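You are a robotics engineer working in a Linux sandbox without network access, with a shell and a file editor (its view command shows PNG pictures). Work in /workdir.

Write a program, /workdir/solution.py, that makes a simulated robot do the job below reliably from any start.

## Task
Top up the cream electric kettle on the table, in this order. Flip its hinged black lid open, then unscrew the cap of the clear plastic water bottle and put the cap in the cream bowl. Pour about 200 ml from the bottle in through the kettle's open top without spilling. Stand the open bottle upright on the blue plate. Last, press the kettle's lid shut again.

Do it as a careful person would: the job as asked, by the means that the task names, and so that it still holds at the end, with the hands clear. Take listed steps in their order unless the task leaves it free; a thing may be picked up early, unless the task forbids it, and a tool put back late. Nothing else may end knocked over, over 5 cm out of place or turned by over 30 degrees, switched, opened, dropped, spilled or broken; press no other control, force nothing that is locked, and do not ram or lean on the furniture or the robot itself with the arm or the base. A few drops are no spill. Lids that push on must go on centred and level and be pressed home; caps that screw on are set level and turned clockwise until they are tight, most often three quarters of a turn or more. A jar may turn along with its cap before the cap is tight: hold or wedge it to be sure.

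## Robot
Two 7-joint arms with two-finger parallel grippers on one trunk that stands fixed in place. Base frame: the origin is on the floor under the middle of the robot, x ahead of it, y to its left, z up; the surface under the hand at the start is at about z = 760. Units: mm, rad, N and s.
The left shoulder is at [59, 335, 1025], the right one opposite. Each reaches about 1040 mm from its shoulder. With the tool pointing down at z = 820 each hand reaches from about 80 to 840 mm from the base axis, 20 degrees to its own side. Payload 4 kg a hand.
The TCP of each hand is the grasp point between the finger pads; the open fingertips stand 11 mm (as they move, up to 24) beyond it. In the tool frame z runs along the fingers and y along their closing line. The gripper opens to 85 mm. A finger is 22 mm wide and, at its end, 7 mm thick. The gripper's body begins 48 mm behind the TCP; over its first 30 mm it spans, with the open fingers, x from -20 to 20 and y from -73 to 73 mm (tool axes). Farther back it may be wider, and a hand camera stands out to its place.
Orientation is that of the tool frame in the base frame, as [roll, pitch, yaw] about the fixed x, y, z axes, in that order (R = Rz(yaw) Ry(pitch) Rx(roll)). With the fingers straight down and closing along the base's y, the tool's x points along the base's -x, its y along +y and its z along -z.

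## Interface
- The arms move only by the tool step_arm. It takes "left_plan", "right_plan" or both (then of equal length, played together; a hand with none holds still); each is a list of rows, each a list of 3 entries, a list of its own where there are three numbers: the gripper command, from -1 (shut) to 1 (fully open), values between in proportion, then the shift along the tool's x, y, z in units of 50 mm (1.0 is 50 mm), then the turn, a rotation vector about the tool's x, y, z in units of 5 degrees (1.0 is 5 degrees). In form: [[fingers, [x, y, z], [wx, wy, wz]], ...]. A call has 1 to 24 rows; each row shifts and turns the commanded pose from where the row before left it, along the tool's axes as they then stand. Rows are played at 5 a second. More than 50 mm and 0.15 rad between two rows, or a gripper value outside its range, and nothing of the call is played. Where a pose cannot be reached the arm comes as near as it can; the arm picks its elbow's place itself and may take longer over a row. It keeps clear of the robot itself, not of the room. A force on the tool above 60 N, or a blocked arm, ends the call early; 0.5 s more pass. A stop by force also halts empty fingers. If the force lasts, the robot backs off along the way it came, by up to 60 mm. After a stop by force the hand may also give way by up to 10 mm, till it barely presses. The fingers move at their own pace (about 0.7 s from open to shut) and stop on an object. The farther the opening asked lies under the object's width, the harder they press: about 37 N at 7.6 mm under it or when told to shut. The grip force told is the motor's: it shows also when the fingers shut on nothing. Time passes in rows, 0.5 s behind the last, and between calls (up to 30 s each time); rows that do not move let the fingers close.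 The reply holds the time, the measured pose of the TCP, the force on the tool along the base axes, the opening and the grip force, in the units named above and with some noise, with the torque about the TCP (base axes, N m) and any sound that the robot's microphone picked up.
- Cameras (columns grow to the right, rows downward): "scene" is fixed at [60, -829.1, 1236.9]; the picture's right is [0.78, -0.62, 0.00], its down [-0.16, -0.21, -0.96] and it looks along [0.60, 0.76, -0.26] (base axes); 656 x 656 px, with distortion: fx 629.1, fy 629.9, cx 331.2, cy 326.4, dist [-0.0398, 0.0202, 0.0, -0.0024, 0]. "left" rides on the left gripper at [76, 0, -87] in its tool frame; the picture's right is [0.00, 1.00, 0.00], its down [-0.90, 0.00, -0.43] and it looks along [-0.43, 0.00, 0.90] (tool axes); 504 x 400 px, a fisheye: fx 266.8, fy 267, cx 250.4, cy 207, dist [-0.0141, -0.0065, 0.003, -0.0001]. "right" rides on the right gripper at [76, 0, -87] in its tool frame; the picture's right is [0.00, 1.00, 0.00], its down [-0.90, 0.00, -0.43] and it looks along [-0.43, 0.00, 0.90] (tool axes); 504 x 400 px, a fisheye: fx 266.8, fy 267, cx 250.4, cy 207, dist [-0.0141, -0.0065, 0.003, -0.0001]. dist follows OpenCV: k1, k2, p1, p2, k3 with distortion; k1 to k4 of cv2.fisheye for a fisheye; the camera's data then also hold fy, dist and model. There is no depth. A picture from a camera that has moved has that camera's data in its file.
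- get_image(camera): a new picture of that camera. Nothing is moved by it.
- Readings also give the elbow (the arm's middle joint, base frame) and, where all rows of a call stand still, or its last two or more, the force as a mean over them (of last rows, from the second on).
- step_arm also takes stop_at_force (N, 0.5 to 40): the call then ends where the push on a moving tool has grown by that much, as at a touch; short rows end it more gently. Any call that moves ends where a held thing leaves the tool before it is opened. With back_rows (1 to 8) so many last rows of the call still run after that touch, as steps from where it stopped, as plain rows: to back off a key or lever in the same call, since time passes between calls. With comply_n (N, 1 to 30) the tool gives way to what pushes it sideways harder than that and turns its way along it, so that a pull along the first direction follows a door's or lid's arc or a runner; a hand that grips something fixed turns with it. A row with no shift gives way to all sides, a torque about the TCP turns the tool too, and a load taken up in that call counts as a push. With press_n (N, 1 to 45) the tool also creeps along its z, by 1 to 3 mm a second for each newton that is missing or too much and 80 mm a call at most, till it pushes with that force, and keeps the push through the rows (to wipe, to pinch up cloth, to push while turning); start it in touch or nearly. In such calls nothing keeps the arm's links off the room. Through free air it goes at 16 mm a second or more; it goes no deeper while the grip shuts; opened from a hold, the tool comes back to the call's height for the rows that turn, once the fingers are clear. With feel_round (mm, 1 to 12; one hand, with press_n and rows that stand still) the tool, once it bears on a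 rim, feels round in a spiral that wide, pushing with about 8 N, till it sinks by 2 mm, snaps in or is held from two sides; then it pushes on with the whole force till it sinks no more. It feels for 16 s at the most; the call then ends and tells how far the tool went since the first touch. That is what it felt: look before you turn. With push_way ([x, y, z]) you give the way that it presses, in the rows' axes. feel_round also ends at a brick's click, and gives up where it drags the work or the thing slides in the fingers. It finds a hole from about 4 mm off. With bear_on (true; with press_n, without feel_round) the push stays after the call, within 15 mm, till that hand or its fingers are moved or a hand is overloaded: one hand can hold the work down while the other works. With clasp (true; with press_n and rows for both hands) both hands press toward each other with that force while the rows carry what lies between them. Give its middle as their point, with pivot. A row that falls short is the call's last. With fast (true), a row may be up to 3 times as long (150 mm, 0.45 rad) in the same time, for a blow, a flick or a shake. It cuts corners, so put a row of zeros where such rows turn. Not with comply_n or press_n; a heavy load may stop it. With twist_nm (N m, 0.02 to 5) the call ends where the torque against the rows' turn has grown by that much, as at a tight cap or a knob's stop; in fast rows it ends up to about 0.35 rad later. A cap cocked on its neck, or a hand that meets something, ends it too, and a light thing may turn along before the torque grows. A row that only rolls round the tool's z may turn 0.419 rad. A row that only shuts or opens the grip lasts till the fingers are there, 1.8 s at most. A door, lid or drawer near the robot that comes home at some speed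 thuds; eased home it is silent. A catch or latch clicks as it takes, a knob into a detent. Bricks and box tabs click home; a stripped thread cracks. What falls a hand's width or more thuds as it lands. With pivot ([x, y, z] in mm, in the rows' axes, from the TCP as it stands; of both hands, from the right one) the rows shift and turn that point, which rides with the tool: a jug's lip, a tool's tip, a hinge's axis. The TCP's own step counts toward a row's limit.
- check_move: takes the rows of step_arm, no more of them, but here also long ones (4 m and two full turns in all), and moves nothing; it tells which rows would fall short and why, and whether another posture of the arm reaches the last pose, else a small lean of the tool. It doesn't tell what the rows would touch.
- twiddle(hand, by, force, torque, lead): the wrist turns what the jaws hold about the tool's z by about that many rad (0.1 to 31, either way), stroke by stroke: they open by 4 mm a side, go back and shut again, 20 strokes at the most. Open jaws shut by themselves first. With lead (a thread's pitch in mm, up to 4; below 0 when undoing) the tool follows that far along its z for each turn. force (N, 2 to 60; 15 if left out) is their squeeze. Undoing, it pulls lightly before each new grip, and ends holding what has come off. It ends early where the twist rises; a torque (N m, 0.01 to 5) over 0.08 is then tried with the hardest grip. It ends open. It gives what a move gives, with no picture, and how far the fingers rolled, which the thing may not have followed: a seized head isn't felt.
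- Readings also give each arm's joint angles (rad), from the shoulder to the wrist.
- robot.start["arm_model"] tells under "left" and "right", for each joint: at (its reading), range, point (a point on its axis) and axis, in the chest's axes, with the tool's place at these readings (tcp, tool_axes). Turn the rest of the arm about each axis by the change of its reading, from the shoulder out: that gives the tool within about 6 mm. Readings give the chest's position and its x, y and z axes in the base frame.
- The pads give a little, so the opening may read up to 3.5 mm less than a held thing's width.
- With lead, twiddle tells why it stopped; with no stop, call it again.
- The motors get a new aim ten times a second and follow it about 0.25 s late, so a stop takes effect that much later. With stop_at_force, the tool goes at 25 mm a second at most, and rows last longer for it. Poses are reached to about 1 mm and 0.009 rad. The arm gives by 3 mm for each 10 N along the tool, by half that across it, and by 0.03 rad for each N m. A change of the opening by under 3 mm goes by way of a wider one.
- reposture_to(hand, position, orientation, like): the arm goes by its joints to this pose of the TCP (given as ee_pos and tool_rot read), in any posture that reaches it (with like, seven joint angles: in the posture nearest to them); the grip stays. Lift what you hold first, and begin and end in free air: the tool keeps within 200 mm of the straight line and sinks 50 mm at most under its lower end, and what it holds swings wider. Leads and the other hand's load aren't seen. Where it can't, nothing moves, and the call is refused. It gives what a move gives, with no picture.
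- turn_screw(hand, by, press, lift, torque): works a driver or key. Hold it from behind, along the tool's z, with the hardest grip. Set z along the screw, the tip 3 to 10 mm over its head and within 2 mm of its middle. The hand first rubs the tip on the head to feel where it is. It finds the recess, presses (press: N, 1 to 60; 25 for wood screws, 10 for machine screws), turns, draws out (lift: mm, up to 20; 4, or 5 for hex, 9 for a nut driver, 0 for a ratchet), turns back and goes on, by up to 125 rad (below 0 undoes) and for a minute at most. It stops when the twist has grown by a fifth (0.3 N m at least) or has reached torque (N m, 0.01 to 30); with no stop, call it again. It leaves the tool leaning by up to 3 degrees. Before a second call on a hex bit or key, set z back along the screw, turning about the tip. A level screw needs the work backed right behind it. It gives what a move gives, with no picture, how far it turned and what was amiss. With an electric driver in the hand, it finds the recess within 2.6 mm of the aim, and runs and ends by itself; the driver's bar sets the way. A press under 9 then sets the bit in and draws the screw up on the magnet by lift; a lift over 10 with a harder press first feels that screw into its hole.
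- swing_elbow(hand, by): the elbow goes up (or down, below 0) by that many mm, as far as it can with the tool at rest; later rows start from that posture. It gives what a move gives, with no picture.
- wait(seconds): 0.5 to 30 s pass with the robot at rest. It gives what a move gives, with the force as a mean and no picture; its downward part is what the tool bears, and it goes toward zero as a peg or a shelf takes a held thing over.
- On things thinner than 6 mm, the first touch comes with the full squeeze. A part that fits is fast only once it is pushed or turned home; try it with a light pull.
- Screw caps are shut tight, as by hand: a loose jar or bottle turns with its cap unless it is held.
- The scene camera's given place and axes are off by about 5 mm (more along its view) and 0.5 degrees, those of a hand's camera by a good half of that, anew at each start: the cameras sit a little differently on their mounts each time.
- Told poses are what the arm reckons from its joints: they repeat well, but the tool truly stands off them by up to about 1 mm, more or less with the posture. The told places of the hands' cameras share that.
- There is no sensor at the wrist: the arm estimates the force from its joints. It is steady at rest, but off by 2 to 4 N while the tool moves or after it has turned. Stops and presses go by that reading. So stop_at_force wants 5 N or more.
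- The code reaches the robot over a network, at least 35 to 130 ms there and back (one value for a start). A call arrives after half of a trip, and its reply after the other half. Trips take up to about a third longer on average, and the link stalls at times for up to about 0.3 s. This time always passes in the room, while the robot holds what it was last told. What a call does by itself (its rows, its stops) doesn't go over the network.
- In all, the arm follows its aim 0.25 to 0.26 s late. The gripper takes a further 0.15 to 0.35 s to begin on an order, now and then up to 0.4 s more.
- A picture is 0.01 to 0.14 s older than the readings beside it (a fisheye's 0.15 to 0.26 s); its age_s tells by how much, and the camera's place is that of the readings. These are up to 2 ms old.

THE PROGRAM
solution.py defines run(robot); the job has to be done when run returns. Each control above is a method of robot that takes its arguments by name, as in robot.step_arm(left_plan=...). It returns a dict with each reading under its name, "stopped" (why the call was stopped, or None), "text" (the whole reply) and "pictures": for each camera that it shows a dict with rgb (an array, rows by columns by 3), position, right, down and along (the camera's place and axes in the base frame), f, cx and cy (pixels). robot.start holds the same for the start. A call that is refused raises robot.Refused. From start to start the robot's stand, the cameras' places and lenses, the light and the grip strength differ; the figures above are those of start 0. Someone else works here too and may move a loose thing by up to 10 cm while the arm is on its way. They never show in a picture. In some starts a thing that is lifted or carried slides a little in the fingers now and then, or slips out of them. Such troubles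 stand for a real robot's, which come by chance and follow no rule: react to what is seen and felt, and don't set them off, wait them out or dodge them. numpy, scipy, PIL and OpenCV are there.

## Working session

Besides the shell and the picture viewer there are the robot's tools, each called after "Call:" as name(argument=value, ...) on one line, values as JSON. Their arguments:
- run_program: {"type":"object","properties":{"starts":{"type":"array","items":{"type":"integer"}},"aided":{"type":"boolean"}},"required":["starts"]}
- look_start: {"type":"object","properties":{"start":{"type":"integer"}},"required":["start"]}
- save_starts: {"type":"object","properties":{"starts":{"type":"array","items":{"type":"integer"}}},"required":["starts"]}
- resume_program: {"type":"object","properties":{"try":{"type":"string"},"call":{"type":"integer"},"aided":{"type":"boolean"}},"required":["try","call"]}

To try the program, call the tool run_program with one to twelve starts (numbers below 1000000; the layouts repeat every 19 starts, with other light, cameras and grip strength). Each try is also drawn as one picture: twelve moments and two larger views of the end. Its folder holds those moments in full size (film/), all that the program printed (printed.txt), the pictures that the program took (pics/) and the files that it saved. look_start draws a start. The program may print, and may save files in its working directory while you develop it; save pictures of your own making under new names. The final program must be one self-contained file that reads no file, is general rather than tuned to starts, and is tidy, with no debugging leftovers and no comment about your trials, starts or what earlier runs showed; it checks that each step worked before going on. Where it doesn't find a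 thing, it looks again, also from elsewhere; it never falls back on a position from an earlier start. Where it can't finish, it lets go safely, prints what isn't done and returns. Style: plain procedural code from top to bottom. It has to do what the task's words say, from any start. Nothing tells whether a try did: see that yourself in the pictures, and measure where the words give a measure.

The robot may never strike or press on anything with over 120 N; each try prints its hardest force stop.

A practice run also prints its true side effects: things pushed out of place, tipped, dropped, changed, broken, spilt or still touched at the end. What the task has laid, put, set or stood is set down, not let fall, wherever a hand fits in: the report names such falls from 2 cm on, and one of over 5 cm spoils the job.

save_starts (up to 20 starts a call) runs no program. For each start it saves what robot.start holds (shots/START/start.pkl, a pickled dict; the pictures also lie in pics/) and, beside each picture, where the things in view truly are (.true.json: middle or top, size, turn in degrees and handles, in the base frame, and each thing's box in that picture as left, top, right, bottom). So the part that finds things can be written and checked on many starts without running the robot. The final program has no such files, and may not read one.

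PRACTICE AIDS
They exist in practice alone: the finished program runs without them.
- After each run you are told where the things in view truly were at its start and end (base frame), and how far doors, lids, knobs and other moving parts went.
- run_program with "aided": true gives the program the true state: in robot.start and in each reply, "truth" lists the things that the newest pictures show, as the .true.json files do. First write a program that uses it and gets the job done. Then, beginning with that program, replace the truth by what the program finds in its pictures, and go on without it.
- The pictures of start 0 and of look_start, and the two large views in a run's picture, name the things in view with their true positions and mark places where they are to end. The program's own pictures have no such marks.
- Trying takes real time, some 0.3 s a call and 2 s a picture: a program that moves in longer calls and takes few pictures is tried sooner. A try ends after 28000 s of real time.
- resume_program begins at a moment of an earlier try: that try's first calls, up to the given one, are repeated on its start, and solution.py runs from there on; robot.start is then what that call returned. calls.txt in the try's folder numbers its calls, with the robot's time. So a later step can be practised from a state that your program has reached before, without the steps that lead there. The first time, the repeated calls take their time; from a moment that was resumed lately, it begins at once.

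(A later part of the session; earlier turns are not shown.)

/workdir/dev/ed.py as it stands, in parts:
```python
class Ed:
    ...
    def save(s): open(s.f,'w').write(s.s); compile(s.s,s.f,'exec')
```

View /tmp/m.png

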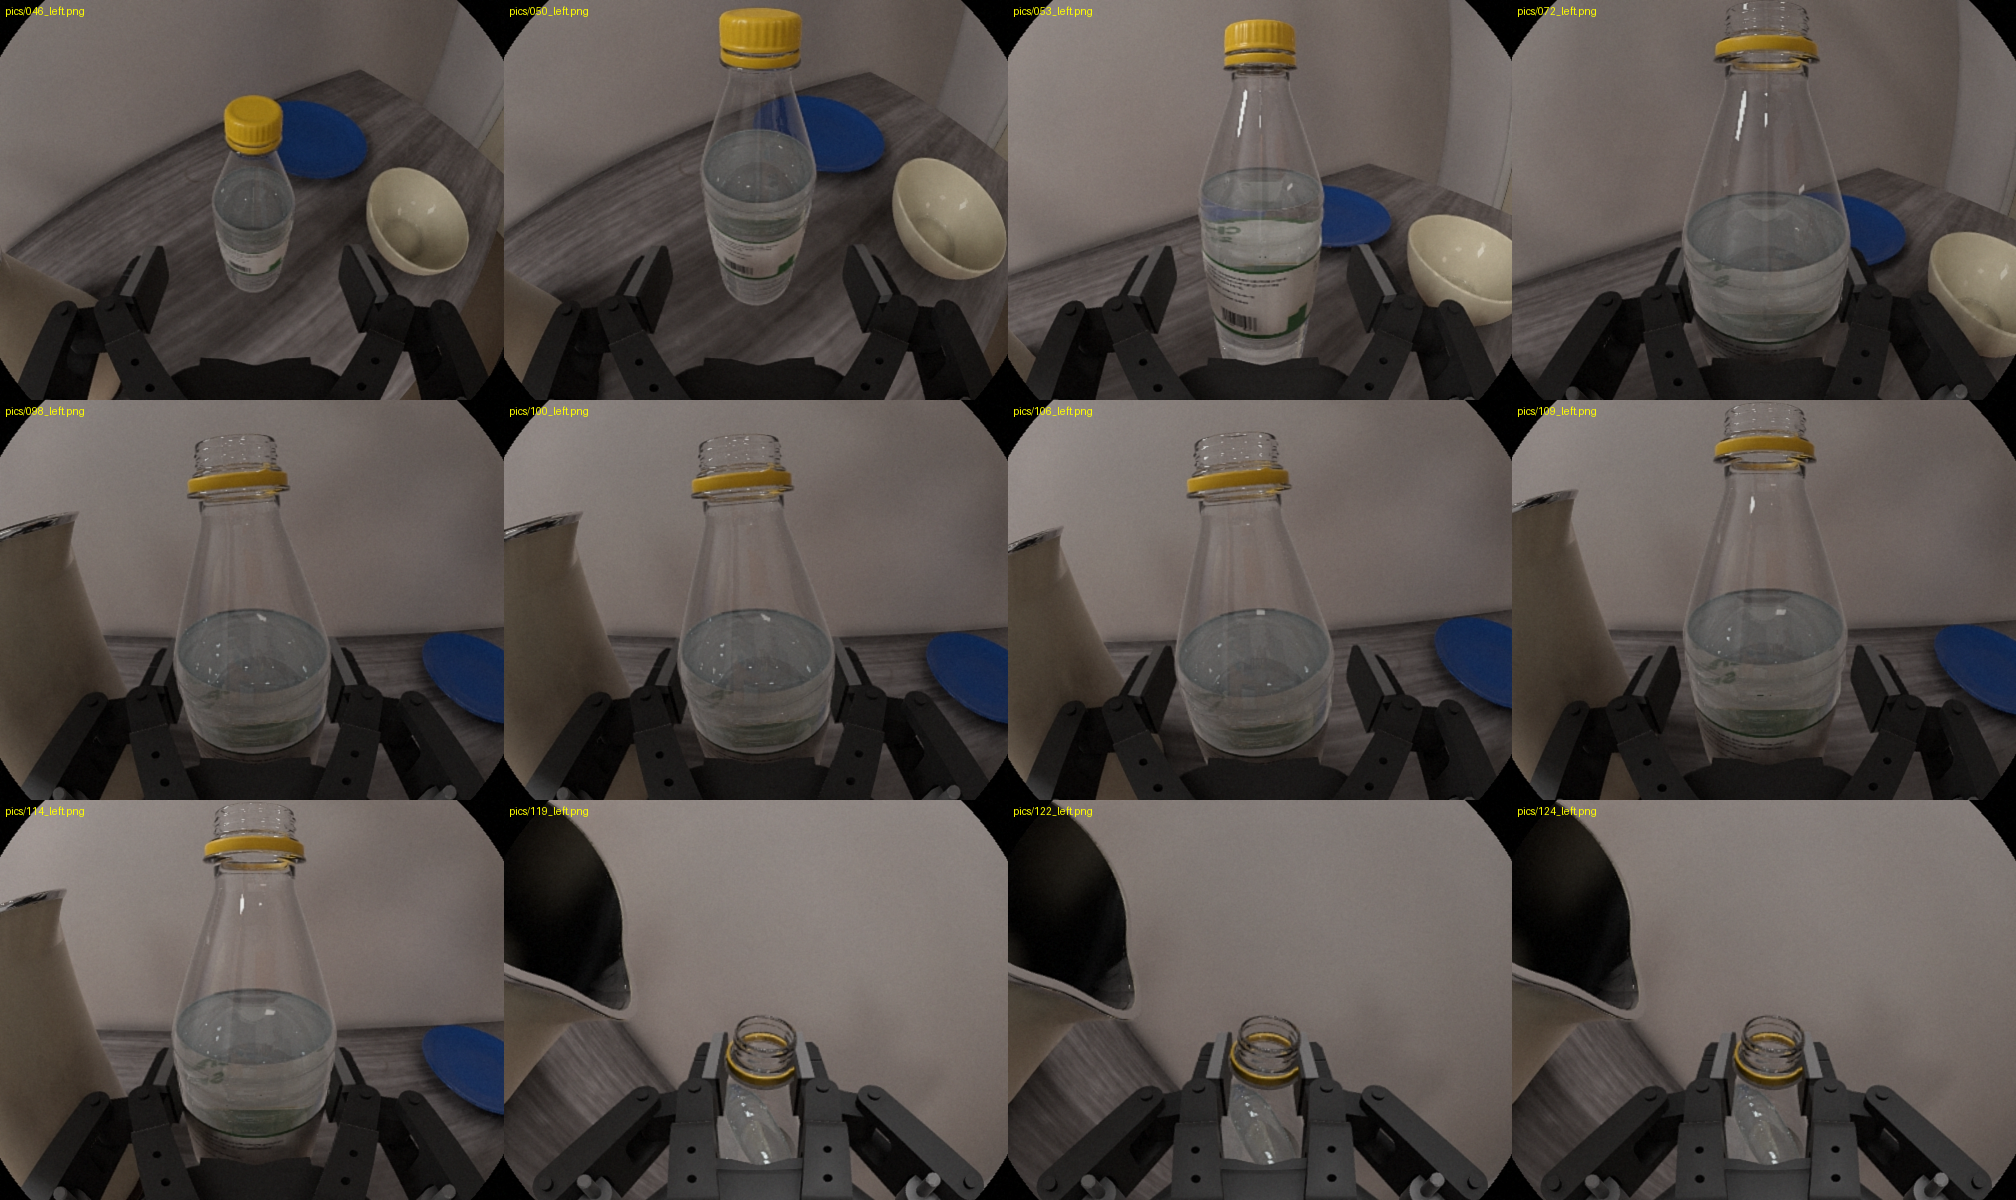

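```bash
cd /workdir; cat dev/wrap.py; cat dev/scen.py; cat dev/brief.sh; cat dev/ed.py; grep -n -i "ring\|slid" runs/016_start20/log.txt | head -30
```

```text
"""dev wrapper: logging, no-flow switch"""
import sys,time,pickle,inspect,importlib.util,os,shutil
import numpy as np
np.set_printoptions(precision=1,suppress=True,linewidth=220)
def load():
    shutil.copy('/workdir/dev/sol.py','sol_used.py')
    spec=importlib.util.spec_from_file_location('sol_used','sol_used.py'); m=importlib.util.module_from_spec(spec); spec.loader.exec_module(m); return m
class Proxy:
    def __init__(s,robot,sol,scene):
        s._r=robot; s.start=robot.start; s.Refused=robot.Refused; s.n=0; s.t=0; s.pic=0; s.truth={}; s.sol=sol; s.scene=scene; s.last=robot.start; s.log=open('log.txt','w'); s.ms=[]
        s.note(robot.start)
    def say(s,*a): print(*a,file=s.log,flush=True)
    def note(s,r):
        for t in r.get('truth') or []:
            c=np.array(t['centre']); o=s.truth.get(t['name'])
            if o is not None and np.linalg.norm(np.array(o['centre'])-c)>2.5: s.say('      TRUTH moved',t['name'],o['centre'],'->',t['centre'],'yaw',t.get('yaw'),'tilt',t.get('tilt'),'now',t.get('now'))
            if o is None or np.linalg.norm(np.array(o['centre'])-c)>2.5: s.truth[t['name']]=t
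    def __getattr__(s,name):
        f=getattr(s._r,name)
        def g(**k):
            r=f(**k); s.n+=1
            st=[x.function for x in inspect.stack(0)[1:] if 'sol_used' in x.filename and x.function not in('run','attempt','follow','look','travel')][:3][::-1]
            if name=='get_image':
                s.pic+=1
                pickle.dump(dict(pic=r['pictures'][k['camera']],truth=r.get('truth'),r={a:b for a,b in s.last.items() if a!='pictures'},stack=st),open('v%03d_%s.pkl'%(s.n,k['camera'][0]),'wb'))
                s.say('%d   pic v%03d_%s'%(s.n,s.n,k['camera'][0]),'/'.join(st)); s.note(r)
            elif name=='check_move':
                if 'short' in r['text']: s.say(s.n,'  check:',r['text'][:140])
            else:
                s.last=r; s.t=r['t']
                ex=[l for l in r['text'].split('\n') if not l.startswith(('left_','right_','t:','chest','left joints','right joints','stopped'))]
                h='left' if 'left_plan' in k or k.get('hand')=='left' else 'right' if name!='wait' else None
                if h: s.say(s.n,'t=%.1f'%r['t'],'/'.join(st),h[0].upper(),len(k.get(h+'_plan',[])),'p',np.array(r[h+'_ee_pos']),'F',np.array(r[h+'_wrist_force']),'gap',r[h+'_finger_gap'],'el',np.round(r[h+'_elbow']).astype(int),'q',np.array(r[h+"_joint angles"]),(r['stopped'] or '')[:90],str(ex)[:200] if ex else '')
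                elif ex or r['stopped']: s.say(s.n,'wait',r['stopped'],ex)
            return r
        return g
def run(robot,flow=False,scene=False,patch=None):
    sol=load(); P=Proxy(robot,sol,scene)
    pickle.dump({k:v for k,v in robot.start.items()},open('start.pkl','wb'))
    def wrap(name,show):
        f=getattr(sol,name)
        def g(*a,**k):
            o=f(*a,**k)
            if name!='fit_kettle' or o[0]>0.45: P.say('      ',name,show(o,*a))
            return o
        setattr(sol,name,g)
    wrap('spot',lambda o,job,v,n:'%s %s %s'%(n,job.places.get(n) if o else 'NOT FOUND',job.lid if n=='kettle' else ''))
    wrap('fit_kettle',lambda o,*a:'%s share %.2f'%(o[1],o[0]))
    wrap('see_grasp',lambda o,job:job.ring)
    wrap('water_level',lambda o,*a:o)
    wrap('find_mount',lambda o,*a:o)
    wrap('find_ring',lambda o,*a:o)
    wrap('attempt',lambda o,job,step:'%s %s'%(step.__name__,o))
    if not flow:
        real=sol.water_left; st={'poured':0}
        sol.tilt_keeping=lambda v: 66 if v>350 else 68
        f=sol.pour_down_to
        def pd(job,heading,volume,goal):
            o=f(job,heading,volume,goal)
            if o: st['poured']=200
            return o
        calls=[]; tp=sol.tip
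        def tip(*a): calls.append(1); tp(*a)
        sol.tip=tip; sol.pour_down_to=pd; sol.water_left=lambda job: real(job)-st['poured']
    if patch: patch(sol,P)
    t=time.time()
    try: sol.run(P)
    finally: print('real %.0f s'%(time.time()-t))
"""dev: staged troubles"""
import os,numpy as np
def pick(n,tag):
    for i in range(n):
        try: os.mkdir('/tmp/scen_%s_%d'%(tag,i)); return i
        except FileExistsError: pass
def before(sol,name,f,nth=1):
    g=getattr(sol,name); c=[0]
    def h(job,*a,**k):
        c[0]+=1
        if c[0]==nth: f(job)
        return g(job,*a,**k)
    h.__name__=name; setattr(sol,name,h)
def move_bottle(sol,P,d):
    def f(job):
        old=job.places['bottle'].copy()
        sol.hold_bottle(job); sol.move_bottle(job,old+[*d,0]); sol.leave_bottle(job)
        sol.travel(job,'left',*sol.changeover_pose(True))
        job.places['bottle']=old; P.say('STAGED')
    before(sol,'unscrew_cap',f)
def move_bowl(sol,P,d):
    def f(job):
        b=job.places['bowl']; ax=sol.tool_axes(180,90); p=sol.at_height(b+[0,-70,0],760+52)
        sol.set_fingers(job,'right',40); sol.travel(job,'right',p+[0,0,150],ax); sol.follow(job,'right',[(p,ax)],20)
        sol.set_fingers(job,'right',0); sol.follow(job,'right',[(p+[0,0,2],ax),(p+[*d,2],ax),(p+[*d,0],ax)],8)
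        sol.set_fingers(job,'right',40); sol.follow(job,'right',[(p+[*d,200],ax)],20); sol.to_lookout(job,'right'); P.say('STAGED')
    before(sol,'open_lid',f)
def move_plate(sol,P,d):
    def f(job):
        b=job.places['plate']; u=sol.unit(np.array([*d,0.])); p=sol.at_height(b+20*u,760+40); ax=sol.leaned('right',p+[0,0,200],sol.tool_axes(150,90))
        sol.set_fingers(job,'right',0); sol.travel(job,'right',p+[0,0,200],ax); sol.follow(job,'right',[(p,ax)],20)
        sol.shift(job,'right',-25*sol.Z,3,touch=6)
        k=sol.plan(job,'right',[(sol.pose(job,'right')[0]+np.array([*d,0])*s*1.25,ax) for s in np.linspace(0,1,20)])
        job.reading=job.robot.step_arm(**k)
        sol.shift(job,'right',200*sol.Z); sol.set_fingers(job,'right',85); sol.to_lookout(job,'right'); P.say('STAGED')
    before(sol,'open_lid',f)
def move_kettle(sol,P,d,when='open_lid'):
    def f(job):
        k=job.places['kettle']; p=sol.at_height(k,760+176)+98*sol.toward(k[2]); ax=sol.tool_axes(k[2]-180,40 if job.lid else 70)
        ax=sol.knob_pose(k,40,0)[1]
        sol.bend_wrist(job,False); sol.set_fingers(job,'left',60); sol.travel(job,'left',p-120*ax[:,2],ax); sol.follow(job,'left',[(p,ax)],20)
        sol.set_fingers(job,'left',0); sol.follow(job,'left',[(p+[0,0,2],ax),(p+[*d,2],ax),(p+[*d,0],ax)],6)
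        sol.set_fingers(job,'left',60); sol.follow(job,'left',[(p+[*d,0]-120*ax[:,2],ax)],20); sol.set_fingers(job,'left',85); sol.to_lookout(job,'left'); P.say('STAGED')
    before(sol,when,f)
def drop_cap(sol,P,d):
    def f(job):
        p,ax=sol.pose(job,'right'); sol.follow(job,'right',[(p+[*d,0],ax)],20)
        job.reading=job.robot.step_arm(right_plan=[[0.2,[0,0,0],[0,0,0]]]); job.reading=job.robot.step_arm(right_plan=[[-1,[0,0,0],[0,0,0]]]); P.say('STAGED')
    before(sol,'put_cap_in_bowl',f)
def put_cap(sol,P,xy,floor=0):
    def f(job):
        place=np.array([*xy,760.]); sol.travel(job,'right',*sol.way_down(place,[260])[0]); sol.follow(job,'right',sol.way_down(place,[100]),25); sol.lay_cap(job,760+floor); sol.to_lookout(job,'right'); P.say('STAGED')
    before(sol,'put_cap_in_bowl',f)
def drop_bottle(sol,P,when,nth=1):
    def f(job):
        if when=='lower_bottle' or True:
            job.reading=job.robot.step_arm(left_plan=[[1,[0,0,0],[0,0,0]]]); sol.shift(job,'left',-60*sol.pose(job,'left')[1][:,2]); job.reading=job.robot.step_arm(left_plan=[[-1,[0,0,0],[0,0,0]]]); P.say('STAGED')
    before(sol,when,f,nth)
def run(robot,S,flow=False):
    import wrap
    i=int(os.getcwd().split('start')[-1]); print('SCENARIO',S[i])
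    wrap.run(robot,flow=flow,patch=lambda sol,P:[globals()[s[0]](sol,P,*s[1:]) for s in (S[i] if isinstance(S[i],list) else [S[i]])])
#!/bin/bash
grep "see_grasp \[\|water_level\|NOT FOUND\|TRUTH moved \(water\|side\|cereal\)\|attempt.*False\|check:\|put_bottle_down\|move_bottle\|hold_bottle/grip" $1/log.txt | sed 's/ el \[.*q \[[^]]*\]//; s/TRUTH moved water bottle.*->/  B/; s/now None//; s/^ *//' | cut -c1-150
class Ed:
    def __init__(s,f='/workdir/dev/sol.py'): s.f=f; s.s=open(f).read()
    def rep(s,a,b,n=1):
        assert s.s.count(a)==n,(a,s.s.count(a)); s.s=s.s.replace(a,b)
    def between(s,a,b,new):
        i=s.s.index(a); j=s.s.index(b,i) if b else len(s.s); s.s=s.s[:i]+new+s.s[j:]
    def save(s): open(s.f,'w').write(s.s); compile(s.s,s.f,'exec')
67:       find_ring [540.4 -71.  960.2]
95:       find_ring [563.9  37.1 960.7]
98:       find_ring [564.   37.1 960.7]
112:       find_ring [569.2  21.6 960.3]
121:       find_ring [ 565.4   92.5 1025.9]
131:       find_ring [567.5  30.5 969.2]
134:       find_ring [567.5  30.5 969.3]
148:       find_ring [566.4  28.  960.1]
157:       find_ring [ 570.3  117.4 1036.5]
167:       find_ring [564.8  32.4 969.1]
175:       find_ring [564.9  32.3 969.1]
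182:       find_ring [ 659.7 -282.1  975.1]
```

```bash
cd /workdir; cat > solution.py <<'E'
import numpy as np, json
def run(robot):
    r=robot.start
    print(r['text'])
    r=robot.wait(seconds=0.5); print(r['text'])
    for c in ('left','right','scene'):
        r=robot.get_image(camera=c)
        for t in r.get('truth',[]): print(c,json.dumps(t))
E
```

```text
(no output)
```

Call:
resume_program(try="022_start108", call=96, aided=true)

```text
start 108: the program ran to its end; ended at 162 s after 4 calls; force stops 0; side effects: spare water tipped; spare water is still touched; picture: runs/023_start108/film.png
truly, at the start (base frame, mm): electric kettle lid middle [619.0, 183.0, 959.0], turned to -0.0 degrees (shut 0.0, open 82.0); water bottle middle [590.0, -70.0, 866.0], turned 90.0 degrees; electric kettle middle [620.0, 211.0, 858.0], turned 90.0 degrees; side plate middle [710.0, -280.0, 770.0], turned 90.0 degrees; lid middle [590.0, -70.0, 970.0], turned 90.0 degrees; cereal bowl middle [490.0, -250.0, 794.0], turned 90.0 degrees
truly, at the end (base frame, mm): electric kettle lid middle [619.0, 233.0, 1016.0], turned to 82.0 degrees (shut 0.0, open 82.0); water bottle middle [629.0, -22.0, 942.0], turned 153.0 degrees; electric kettle middle [620.0, 212.0, 858.0], turned 90.0 degrees; side plate middle [710.0, -280.0, 770.0], turned 90.0 degrees; electric kettle switch middle [717.0, 236.0, 782.0], turned to 0.0 degrees (shut 0.0, open 14.0); cereal bowl middle [490.0, -250.0, 794.0], turned 90.0 degrees; mug middle [690.0, 463.0, 807.0], turned 90.0 degrees
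truly, parts that move: electric kettle lid turns from 0 (shut) to 82 (open) degrees: -0 at the start, -0 to 82 on the way, 82 at the end; electric kettle switch turns from 0 (shut) to 14 (open) degrees: -0 at the start, -0 to -0 on the way, 0 at the end
, "pivot": [620.0, 242.0, 959.0], "now": 82.0, "shut_open": [0.0, 82.0]}
right {"name": "water bottle", "centre": [629.0, -22.0, 942.0], "size": [64.0, 64.0, 213.0], "yaw": 153.0, "tilt": 57, "foot_top_z": [847.0, 1038.0]}
right {"name": "electric kettle", "centre": [620.0, 212.0, 858.0], "size": [219.0, 156.0, 196.0], "yaw": 90.0, "tilt": 0, "foot_top_z": [760.0, 956.0], "handles": [[620.0, 305.0, 873.0]]}
right {"name": "side plate", "centre": [710.0, -280.0, 770.0], "size": [200.0, 197.0, 20.0], "yaw": 90.0, "tilt": 0, "foot_top_z": [760.0, 780.0]}
right {"name": "electric kettle switch", "centre": [717.0, 236.0, 782.0], "handles": [[721.0, 238.0, 786.0]], "moves": "turns", "axis": [-0.5, 0.87, 0.0], "pivot": [683.0, 216.0, 782.0], "now": 0.0, "shut_open": [0.0, 14.0]}
right {"name": "cereal bowl", "centre": [490.0, -250.0, 794.0], "size": [150.0, 148.0, 68.0], "yaw": 90.0, "tilt": 0, "foot_top_z": [760.0, 828.0]}
right {"name": "lid", "centre": [489.0, -251.0, 774.0], "size": [32.0, 32.0, 13.0], "yaw": -20.0, "tilt": 0, "foot_top_z": [768.0, 781.0]}
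right {"name": "mug", "centre": [690.0, 463.0, 807.0], "size": [116.0, 78.0, 95.0], "yaw": 90.0, "tilt": 0, "foot_top_z": [760.0, 855.0], "handles": [[690.0, 517.0, 815.0]]}
scene {"name": "electric kettle lid", "centre": [619.0, 233.0, 1016.0], "handles": [[620.0, 254.0, 1036.0]], "moves": "turns", "axis": [-1.0, 0.0, 0.0], "pivot": [620.0, 242.0, 959.0], "now": 82.0, "shut_open": [0.0, 82.0]}
scene {"name": "water bottle", "centre": [629.0, -22.0, 942.0], "size": [64.0, 64.0, 213.0], "yaw": 153.0, "tilt": 57, "foot_top_z": [847.0, 1038.0]}
scene {"name": "electric kettle", "centre": [620.0, 212.0, 858.0], "size": [219.0, 156.0, 196.0], "yaw": 90.0, "tilt": 0, "foot_top_z": [760.0, 956.0], "handles": [[620.0, 305.0, 873.0]]}
scene {"name": "side plate", "centre": [710.0, -280.0, 770.0], "size": [200.0, 197.0, 20.0], "yaw": 90.0, "tilt": 0, "foot_top_z": [760.0, 780.0]}
scene {"name": "electric kettle switch", "centre": [717.0, 236.0, 782.0], "handles": [[721.0, 238.0, 786.0]], "moves": "turns", "axis": [-0.5, 0.87, 0.0], "pivot": [683.0, 216.0, 782.0], "now": 0.0, "shut_open": [0.0, 14.0]}
scene {"name": "cereal bowl", "centre": [490.0, -250.0, 794.0], "size": [150.0, 148.0, 68.0], "yaw": 90.0, "tilt": 0, "foot_top_z": [760.0, 828.0]}
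scene {"name": "mug", "centre": [690.0, 463.0, 807.0], "size": [116.0, 78.0, 95.0], "yaw": 90.0, "tilt": 0, "foot_top_z": [760.0, 855.0], "handles": [[690.0, 517.0, 815.0]]}
```

```bash
cd /workdir; cp dev/sol.py solution.py; head -40 runs/023_start108/printed.txt | cut -c1-300; ls runs/023_start108/pics; sed -n 88,150p runs/016_start20/log.txt | sed 's/ el \[.*q \[[^]]*\]//' | cut -c1-190; grep -l "grip_anew" runs/*/log.txt
```

```text
t: 161.0
left_ee_pos: [618.2, 50.0, 987.3]
left_tool_rot: [1.572, -0.495, 1.564]
left_wrist_force: [1.9, -0.3, -3.0]
left_wrist_torque: [0.33, 0.0, -0.07]
left_finger_gap: 30.0
left_grip_force: 43.9
left_joint angles: [0.428, 0.984, -0.585, 2.094, -0.688, -1.782, -0.62]
left_elbow: [380.0, 190.9, 1260.8]
right_ee_pos: [550.0, -91.8, 1150.0]
right_tool_rot: [3.136, -0.874, 1.316]
right_wrist_force: [-1.1, -2.1, -0.1]
right_wrist_torque: [0.15, -0.22, 0.23]
right_finger_gap: 42.0
right_grip_force: 0.1
right_joint angles: [-0.049, 0.302, -0.093, 1.522, -0.887, 1.176, 1.578]
right_elbow: [184.0, -341.8, 1426.9]
left joints allow a turn about the tool's z of: [6.283, -2.793]
chest position: [-0.1, -0.1, 1024.9]
chest axes: [[1.0, 0.0, -0.0001], [0.0, 1.0, 0.0], [0.0001, 0.0, 1.0]]
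t: 162.1
left_ee_pos: [618.2, 50.2, 987.3]
left_tool_rot: [1.578, -0.49, 1.562]
left_wrist_force: [0.9, -0.5, -3.3]
left_mean force: [1.17, -0.2, -3.76]
left_wrist_torque: [0.24, -0.03, -0.11]
left_finger_gap: 30.0
left_grip_force: 44.2
left_joint angles: [0.426, 0.981, -0.588, 2.094, -0.691, -1.777, -0.621]
left_elbow: [379.0, 192.0, 1262.1]
right_ee_pos: [550.0, -91.9, 1150.0]
right_tool_rot: [3.136, -0.874, 1.316]
right_wrist_force: [-0.7, -1.9, 0.3]
right_mean force: [-0.91, -1.95, 0.25]
right_wrist_torque: [0.11, -0.17, 0.25]
right_finger_gap: 42.0
right_grip_force: 0.0
right_joint angles: [-0.049, 0.302, -0.093, 1.522, -0.887, 1.176, 1.578]
right_elbow: [184.0, -341.8, 1426.9]
chest position: [-0.1, -0.1, 1024.9]
120_left.json
120_left.png
121_right.json
121_right.png
122_scene.json
122_scene.png
69 t=133.7 pour/watch_kettle/to_watch R 23 p [ 498.9  -91.7 1150.4] F [ 0.9 -0.4  0.3] gap 41.9  
71   pic v071_r pour/watch_kettle
       fit_kettle [569.8 181.6  88.9] share 1.00
       spot kettle [569.8 181.6  88.9] 82.0
73 t=138.3 pour/come_to_kettle L 12 p [566.4  30.6 882.3] F [-8.2 -1.8  3.6] gap 64.3  
75   pic v075_l pour/water_left/see_grasp
      TRUTH moved water bottle [540.0, -70.0, 866.0] -> [566.0, 30.0, 868.0] yaw 127.0 tilt 5 now None
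       find_ring [563.9  37.1 960.7]
       see_grasp [78.5 -5.7 -2.4]
77   pic v077_l grip_anew/lower_bottle/see_grasp
       find_ring [564.   37.1 960.7]
       see_grasp [78.5 -5.8 -2.4]
78 t=141.9 grip_anew/lower_bottle/lower L 1 p [568.4  21.7 880.8] F [ 1.1 -1.7  3.7] gap 64.3  
79 t=143.2 grip_anew/lower_bottle/lower L 6 p [568.4  21.8 880.8] F [-0.5 -0.9 -0.6] gap 64.3 stopped in row 3 (left hand): the force on the tool changed by as much as was asked; the c 
80 t=144.6 grip_anew/release/set_fingers L 1 p [568.4  21.7 880.9] F [-0.3 -0.8 -0.2] gap 84.8  
82   pic v082_l pour/water_left/grip_anew
      TRUTH moved water bottle [566.0, 30.0, 868.0] -> [568.0, 22.0, 866.0] yaw 126.0 tilt 0 now None
       spot bottle [568.4  21.6 760. ] 
83 t=147.4 pour/water_left/grip_anew L 3 p [568.4  21.6 870.4] F [-0.8  0.3 -0.1] gap 84.8  
85   pic v085_l pour/water_left/grip_anew
       spot bottle [568.9  21.6 760. ] 
86 t=149.7 pour/water_left/grip_anew L 1 p [569.4  21.5 869.3] F [-1.2 -0.1 -0.4] gap 84.8  
87 t=151.4 grip_bottle/grip/set_fingers L 1 p [569.3  21.8 869.3] F [-0.6 -0.3 -0.8] gap 62.7  
89   pic v089_l pour/water_left/see_grasp
       find_ring [569.2  21.6 960.3]
       see_grasp [91.   0.2 -0.1]
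       water_level 138.5
91   pic v091_r pour/ready_to_pour
       fit_kettle [569.7 181.7  88.9] share 0.99
       spot kettle [569.7 181.7  88.9] 82.0
92 t=157.6 pour/pour_down_to/tip L 14 p [567.6  47.3 980.5] F [ 2.9  0.6 -6.6] gap 63.2  
94   pic v094_l pour/pour_down_to/see_grasp
      TRUTH moved water bottle [568.0, 22.0, 866.0] -> [566.0, 27.0, 961.0] yaw 140.0 tilt 46 now None
       find_ring [ 565.4   92.5 1025.9]
       see_grasp [63.3  8.1 -3.5]
95 t=162.0 pour/pour_down_to/tip L 12 p [568.   30.8 904.7] F [ 1.3  0.3 -6.1] gap 63.2  
96 t=163.3 pour/watch_kettle/to_watch R 3 p [ 492.4  -87.4 1149.8] F [-1.4 -0.5 -1.6] gap 41.9  
98   pic v098_r pour/watch_kettle
      TRUTH moved water bottle [566.0, 27.0, 961.0] -> [566.0, 30.0, 877.0] yaw 129.0 tilt 1 now None
       fit_kettle [569.7 181.3  88.9] share 1.00
       spot kettle [569.7 181.3  88.9] 82.0
100 t=166.1 pour/come_to_kettle L 3 p [568.2  31.  905.3] F [ 1.   0.2 -5.6] gap 63.2  
102   pic v102_l pour/water_left/see_grasp
       find_ring [567.5  30.5 969.2]
       see_grasp [63.4  8.3 -2.6]
104   pic v104_l grip_anew/lower_bottle/see_grasp
       find_ring [567.5  30.5 969.3]
       see_grasp [63.5  8.3 -2.6]
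105 t=169.6 grip_anew/lower_bottle/lower L 1 p [567.1  32.  905.1] F [-0.7  0.9 -4.5] gap 63.2  
106 t=171.4 grip_anew/lower_bottle/lower L 9 p [567.8  32.4 895.3] F [-0.2  0.5 -2.8] gap 63.2 stopped in row 6 (left hand): the force on the tool changed by as much as was asked; the c 
107 t=172.7 grip_anew/release/set_fingers L 1 p [567.9  32.4 895.6] F [0.4 1.3 0.5] gap 85.1  
109   pic v109_l pour/water_left/grip_anew
      TRUTH moved water bottle [566.0, 30.0, 877.0] -> [565.0, 29.0, 866.0] yaw 129.0 tilt 0 now None
       spot bottle [564.3  28.7 760. ] 
110 t=175.9 pour/water_left/grip_anew L 6 p [564.   29.2 869.5] F [ 0.7 -0.2  1.6] gap 85.1  
112   pic v112_l pour/water_left/grip_anew
       spot bottle [566.4  28.7 760. ] 
113 t=178.2 pour/water_left/grip_anew L 1 p [566.6  28.7 870. ] F [ 0.1 -0.3  0.5] gap 85.1  
114 t=179.9 grip_bottle/grip/set_fingers L 1 p [566.4  28.7 870. ] F [-0.1  0.1  3.1] gap 62.4  
116   pic v116_l pour/water_left/see_grasp
       find_ring [566.4  28.  960.1]
       see_grasp [90.2  0.8  0.5]
       water_level 139.0
runs/016_start20/log.txt
runs/017_start11/log.txt
runs/018_start11/log.txt
runs/018_start5/log.txt
runs/020_start11/log.txt
runs/020_start9/log.txt
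```

```bash
cd /workdir/runs/022_start106; sed -n 70,142p calls.txt | tr '\n' ';'; python3 - <<'E'
from PIL import Image, ImageDraw
import glob,json
fs=sorted(glob.glob('pics/*_left.png'))[8:20]
W=Image.new('RGB',(504*4,400*3))
for i,f in enumerate(fs):
    im=Image.open(f).convert('RGB'); ImageDraw.Draw(im).text((5,5),f,fill=(255,255,0)); W.paste(im,(504*(i%4),400*(i//4)))
W.save('/tmp/m.png')
E
```

```text
70 129.9 s wait;71 130.1 s get_image;72 135.3 s step_arm;73 136.4 s wait;74 136.5 s get_image;75 136.7 s check_move;76 140.1 s step_arm;77 141.2 s wait;78 141.3 s get_image;79 142.5 s wait;80 142.6 s get_image;81 143.7 s step_arm;82 145.0 s step_arm;83 146.6 s step_arm;84 147.7 s wait;85 147.8 s get_image;86 149.1 s step_arm;87 150.2 s wait;88 150.3 s get_image;89 151.2 s step_arm;90 153.1 s step_arm;91 154.2 s wait;92 154.3 s get_image;93 155.5 s wait;94 155.6 s get_image;95 159.5 s step_arm;96 160.6 s wait;97 160.7 s get_image;98 161.8 s wait;99 161.9 s get_image;100 163.9 s step_arm;101 168.7 s step_arm;102 173.8 s wait;103 178.8 s step_arm;104 179.9 s wait;105 180.0 s get_image;106 185.1 s step_arm;107 186.2 s wait;108 186.3 s get_image;109 187.7 s wait;110 187.8 s get_image;111 187.9 s check_move;112 192.7 s step_arm;113 193.8 s wait;114 193.9 s get_image;115 195.2 s wait;116 195.3 s get_image;117 196.1 s step_arm;118 198.2 s step_arm;119 199.4 s step_arm;120 202.8 s step_arm;121 203.9 s wait;122 204.0 s get_image;123 205.5 s step_arm;124 208.4 s step_arm;125 213.9 s reposture_to;126 219.3 s step_arm;127 221.7 s step_arm;128 222.8 s wait;129 222.9 s get_image;130 225.9 s step_arm;131 227.0 s wait;132 227.1 s get_image;133 229.1 s step_arm;134 230.5 s step_arm;135 235.9 s step_arm;136 237.6 s step_arm;137 239.0 s step_arm;138 240.6 s step_arm;139 241.7 s wait;140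 241.8 s get_image;141 243.3 s step_arm;142 246.5 s step_arm;
```

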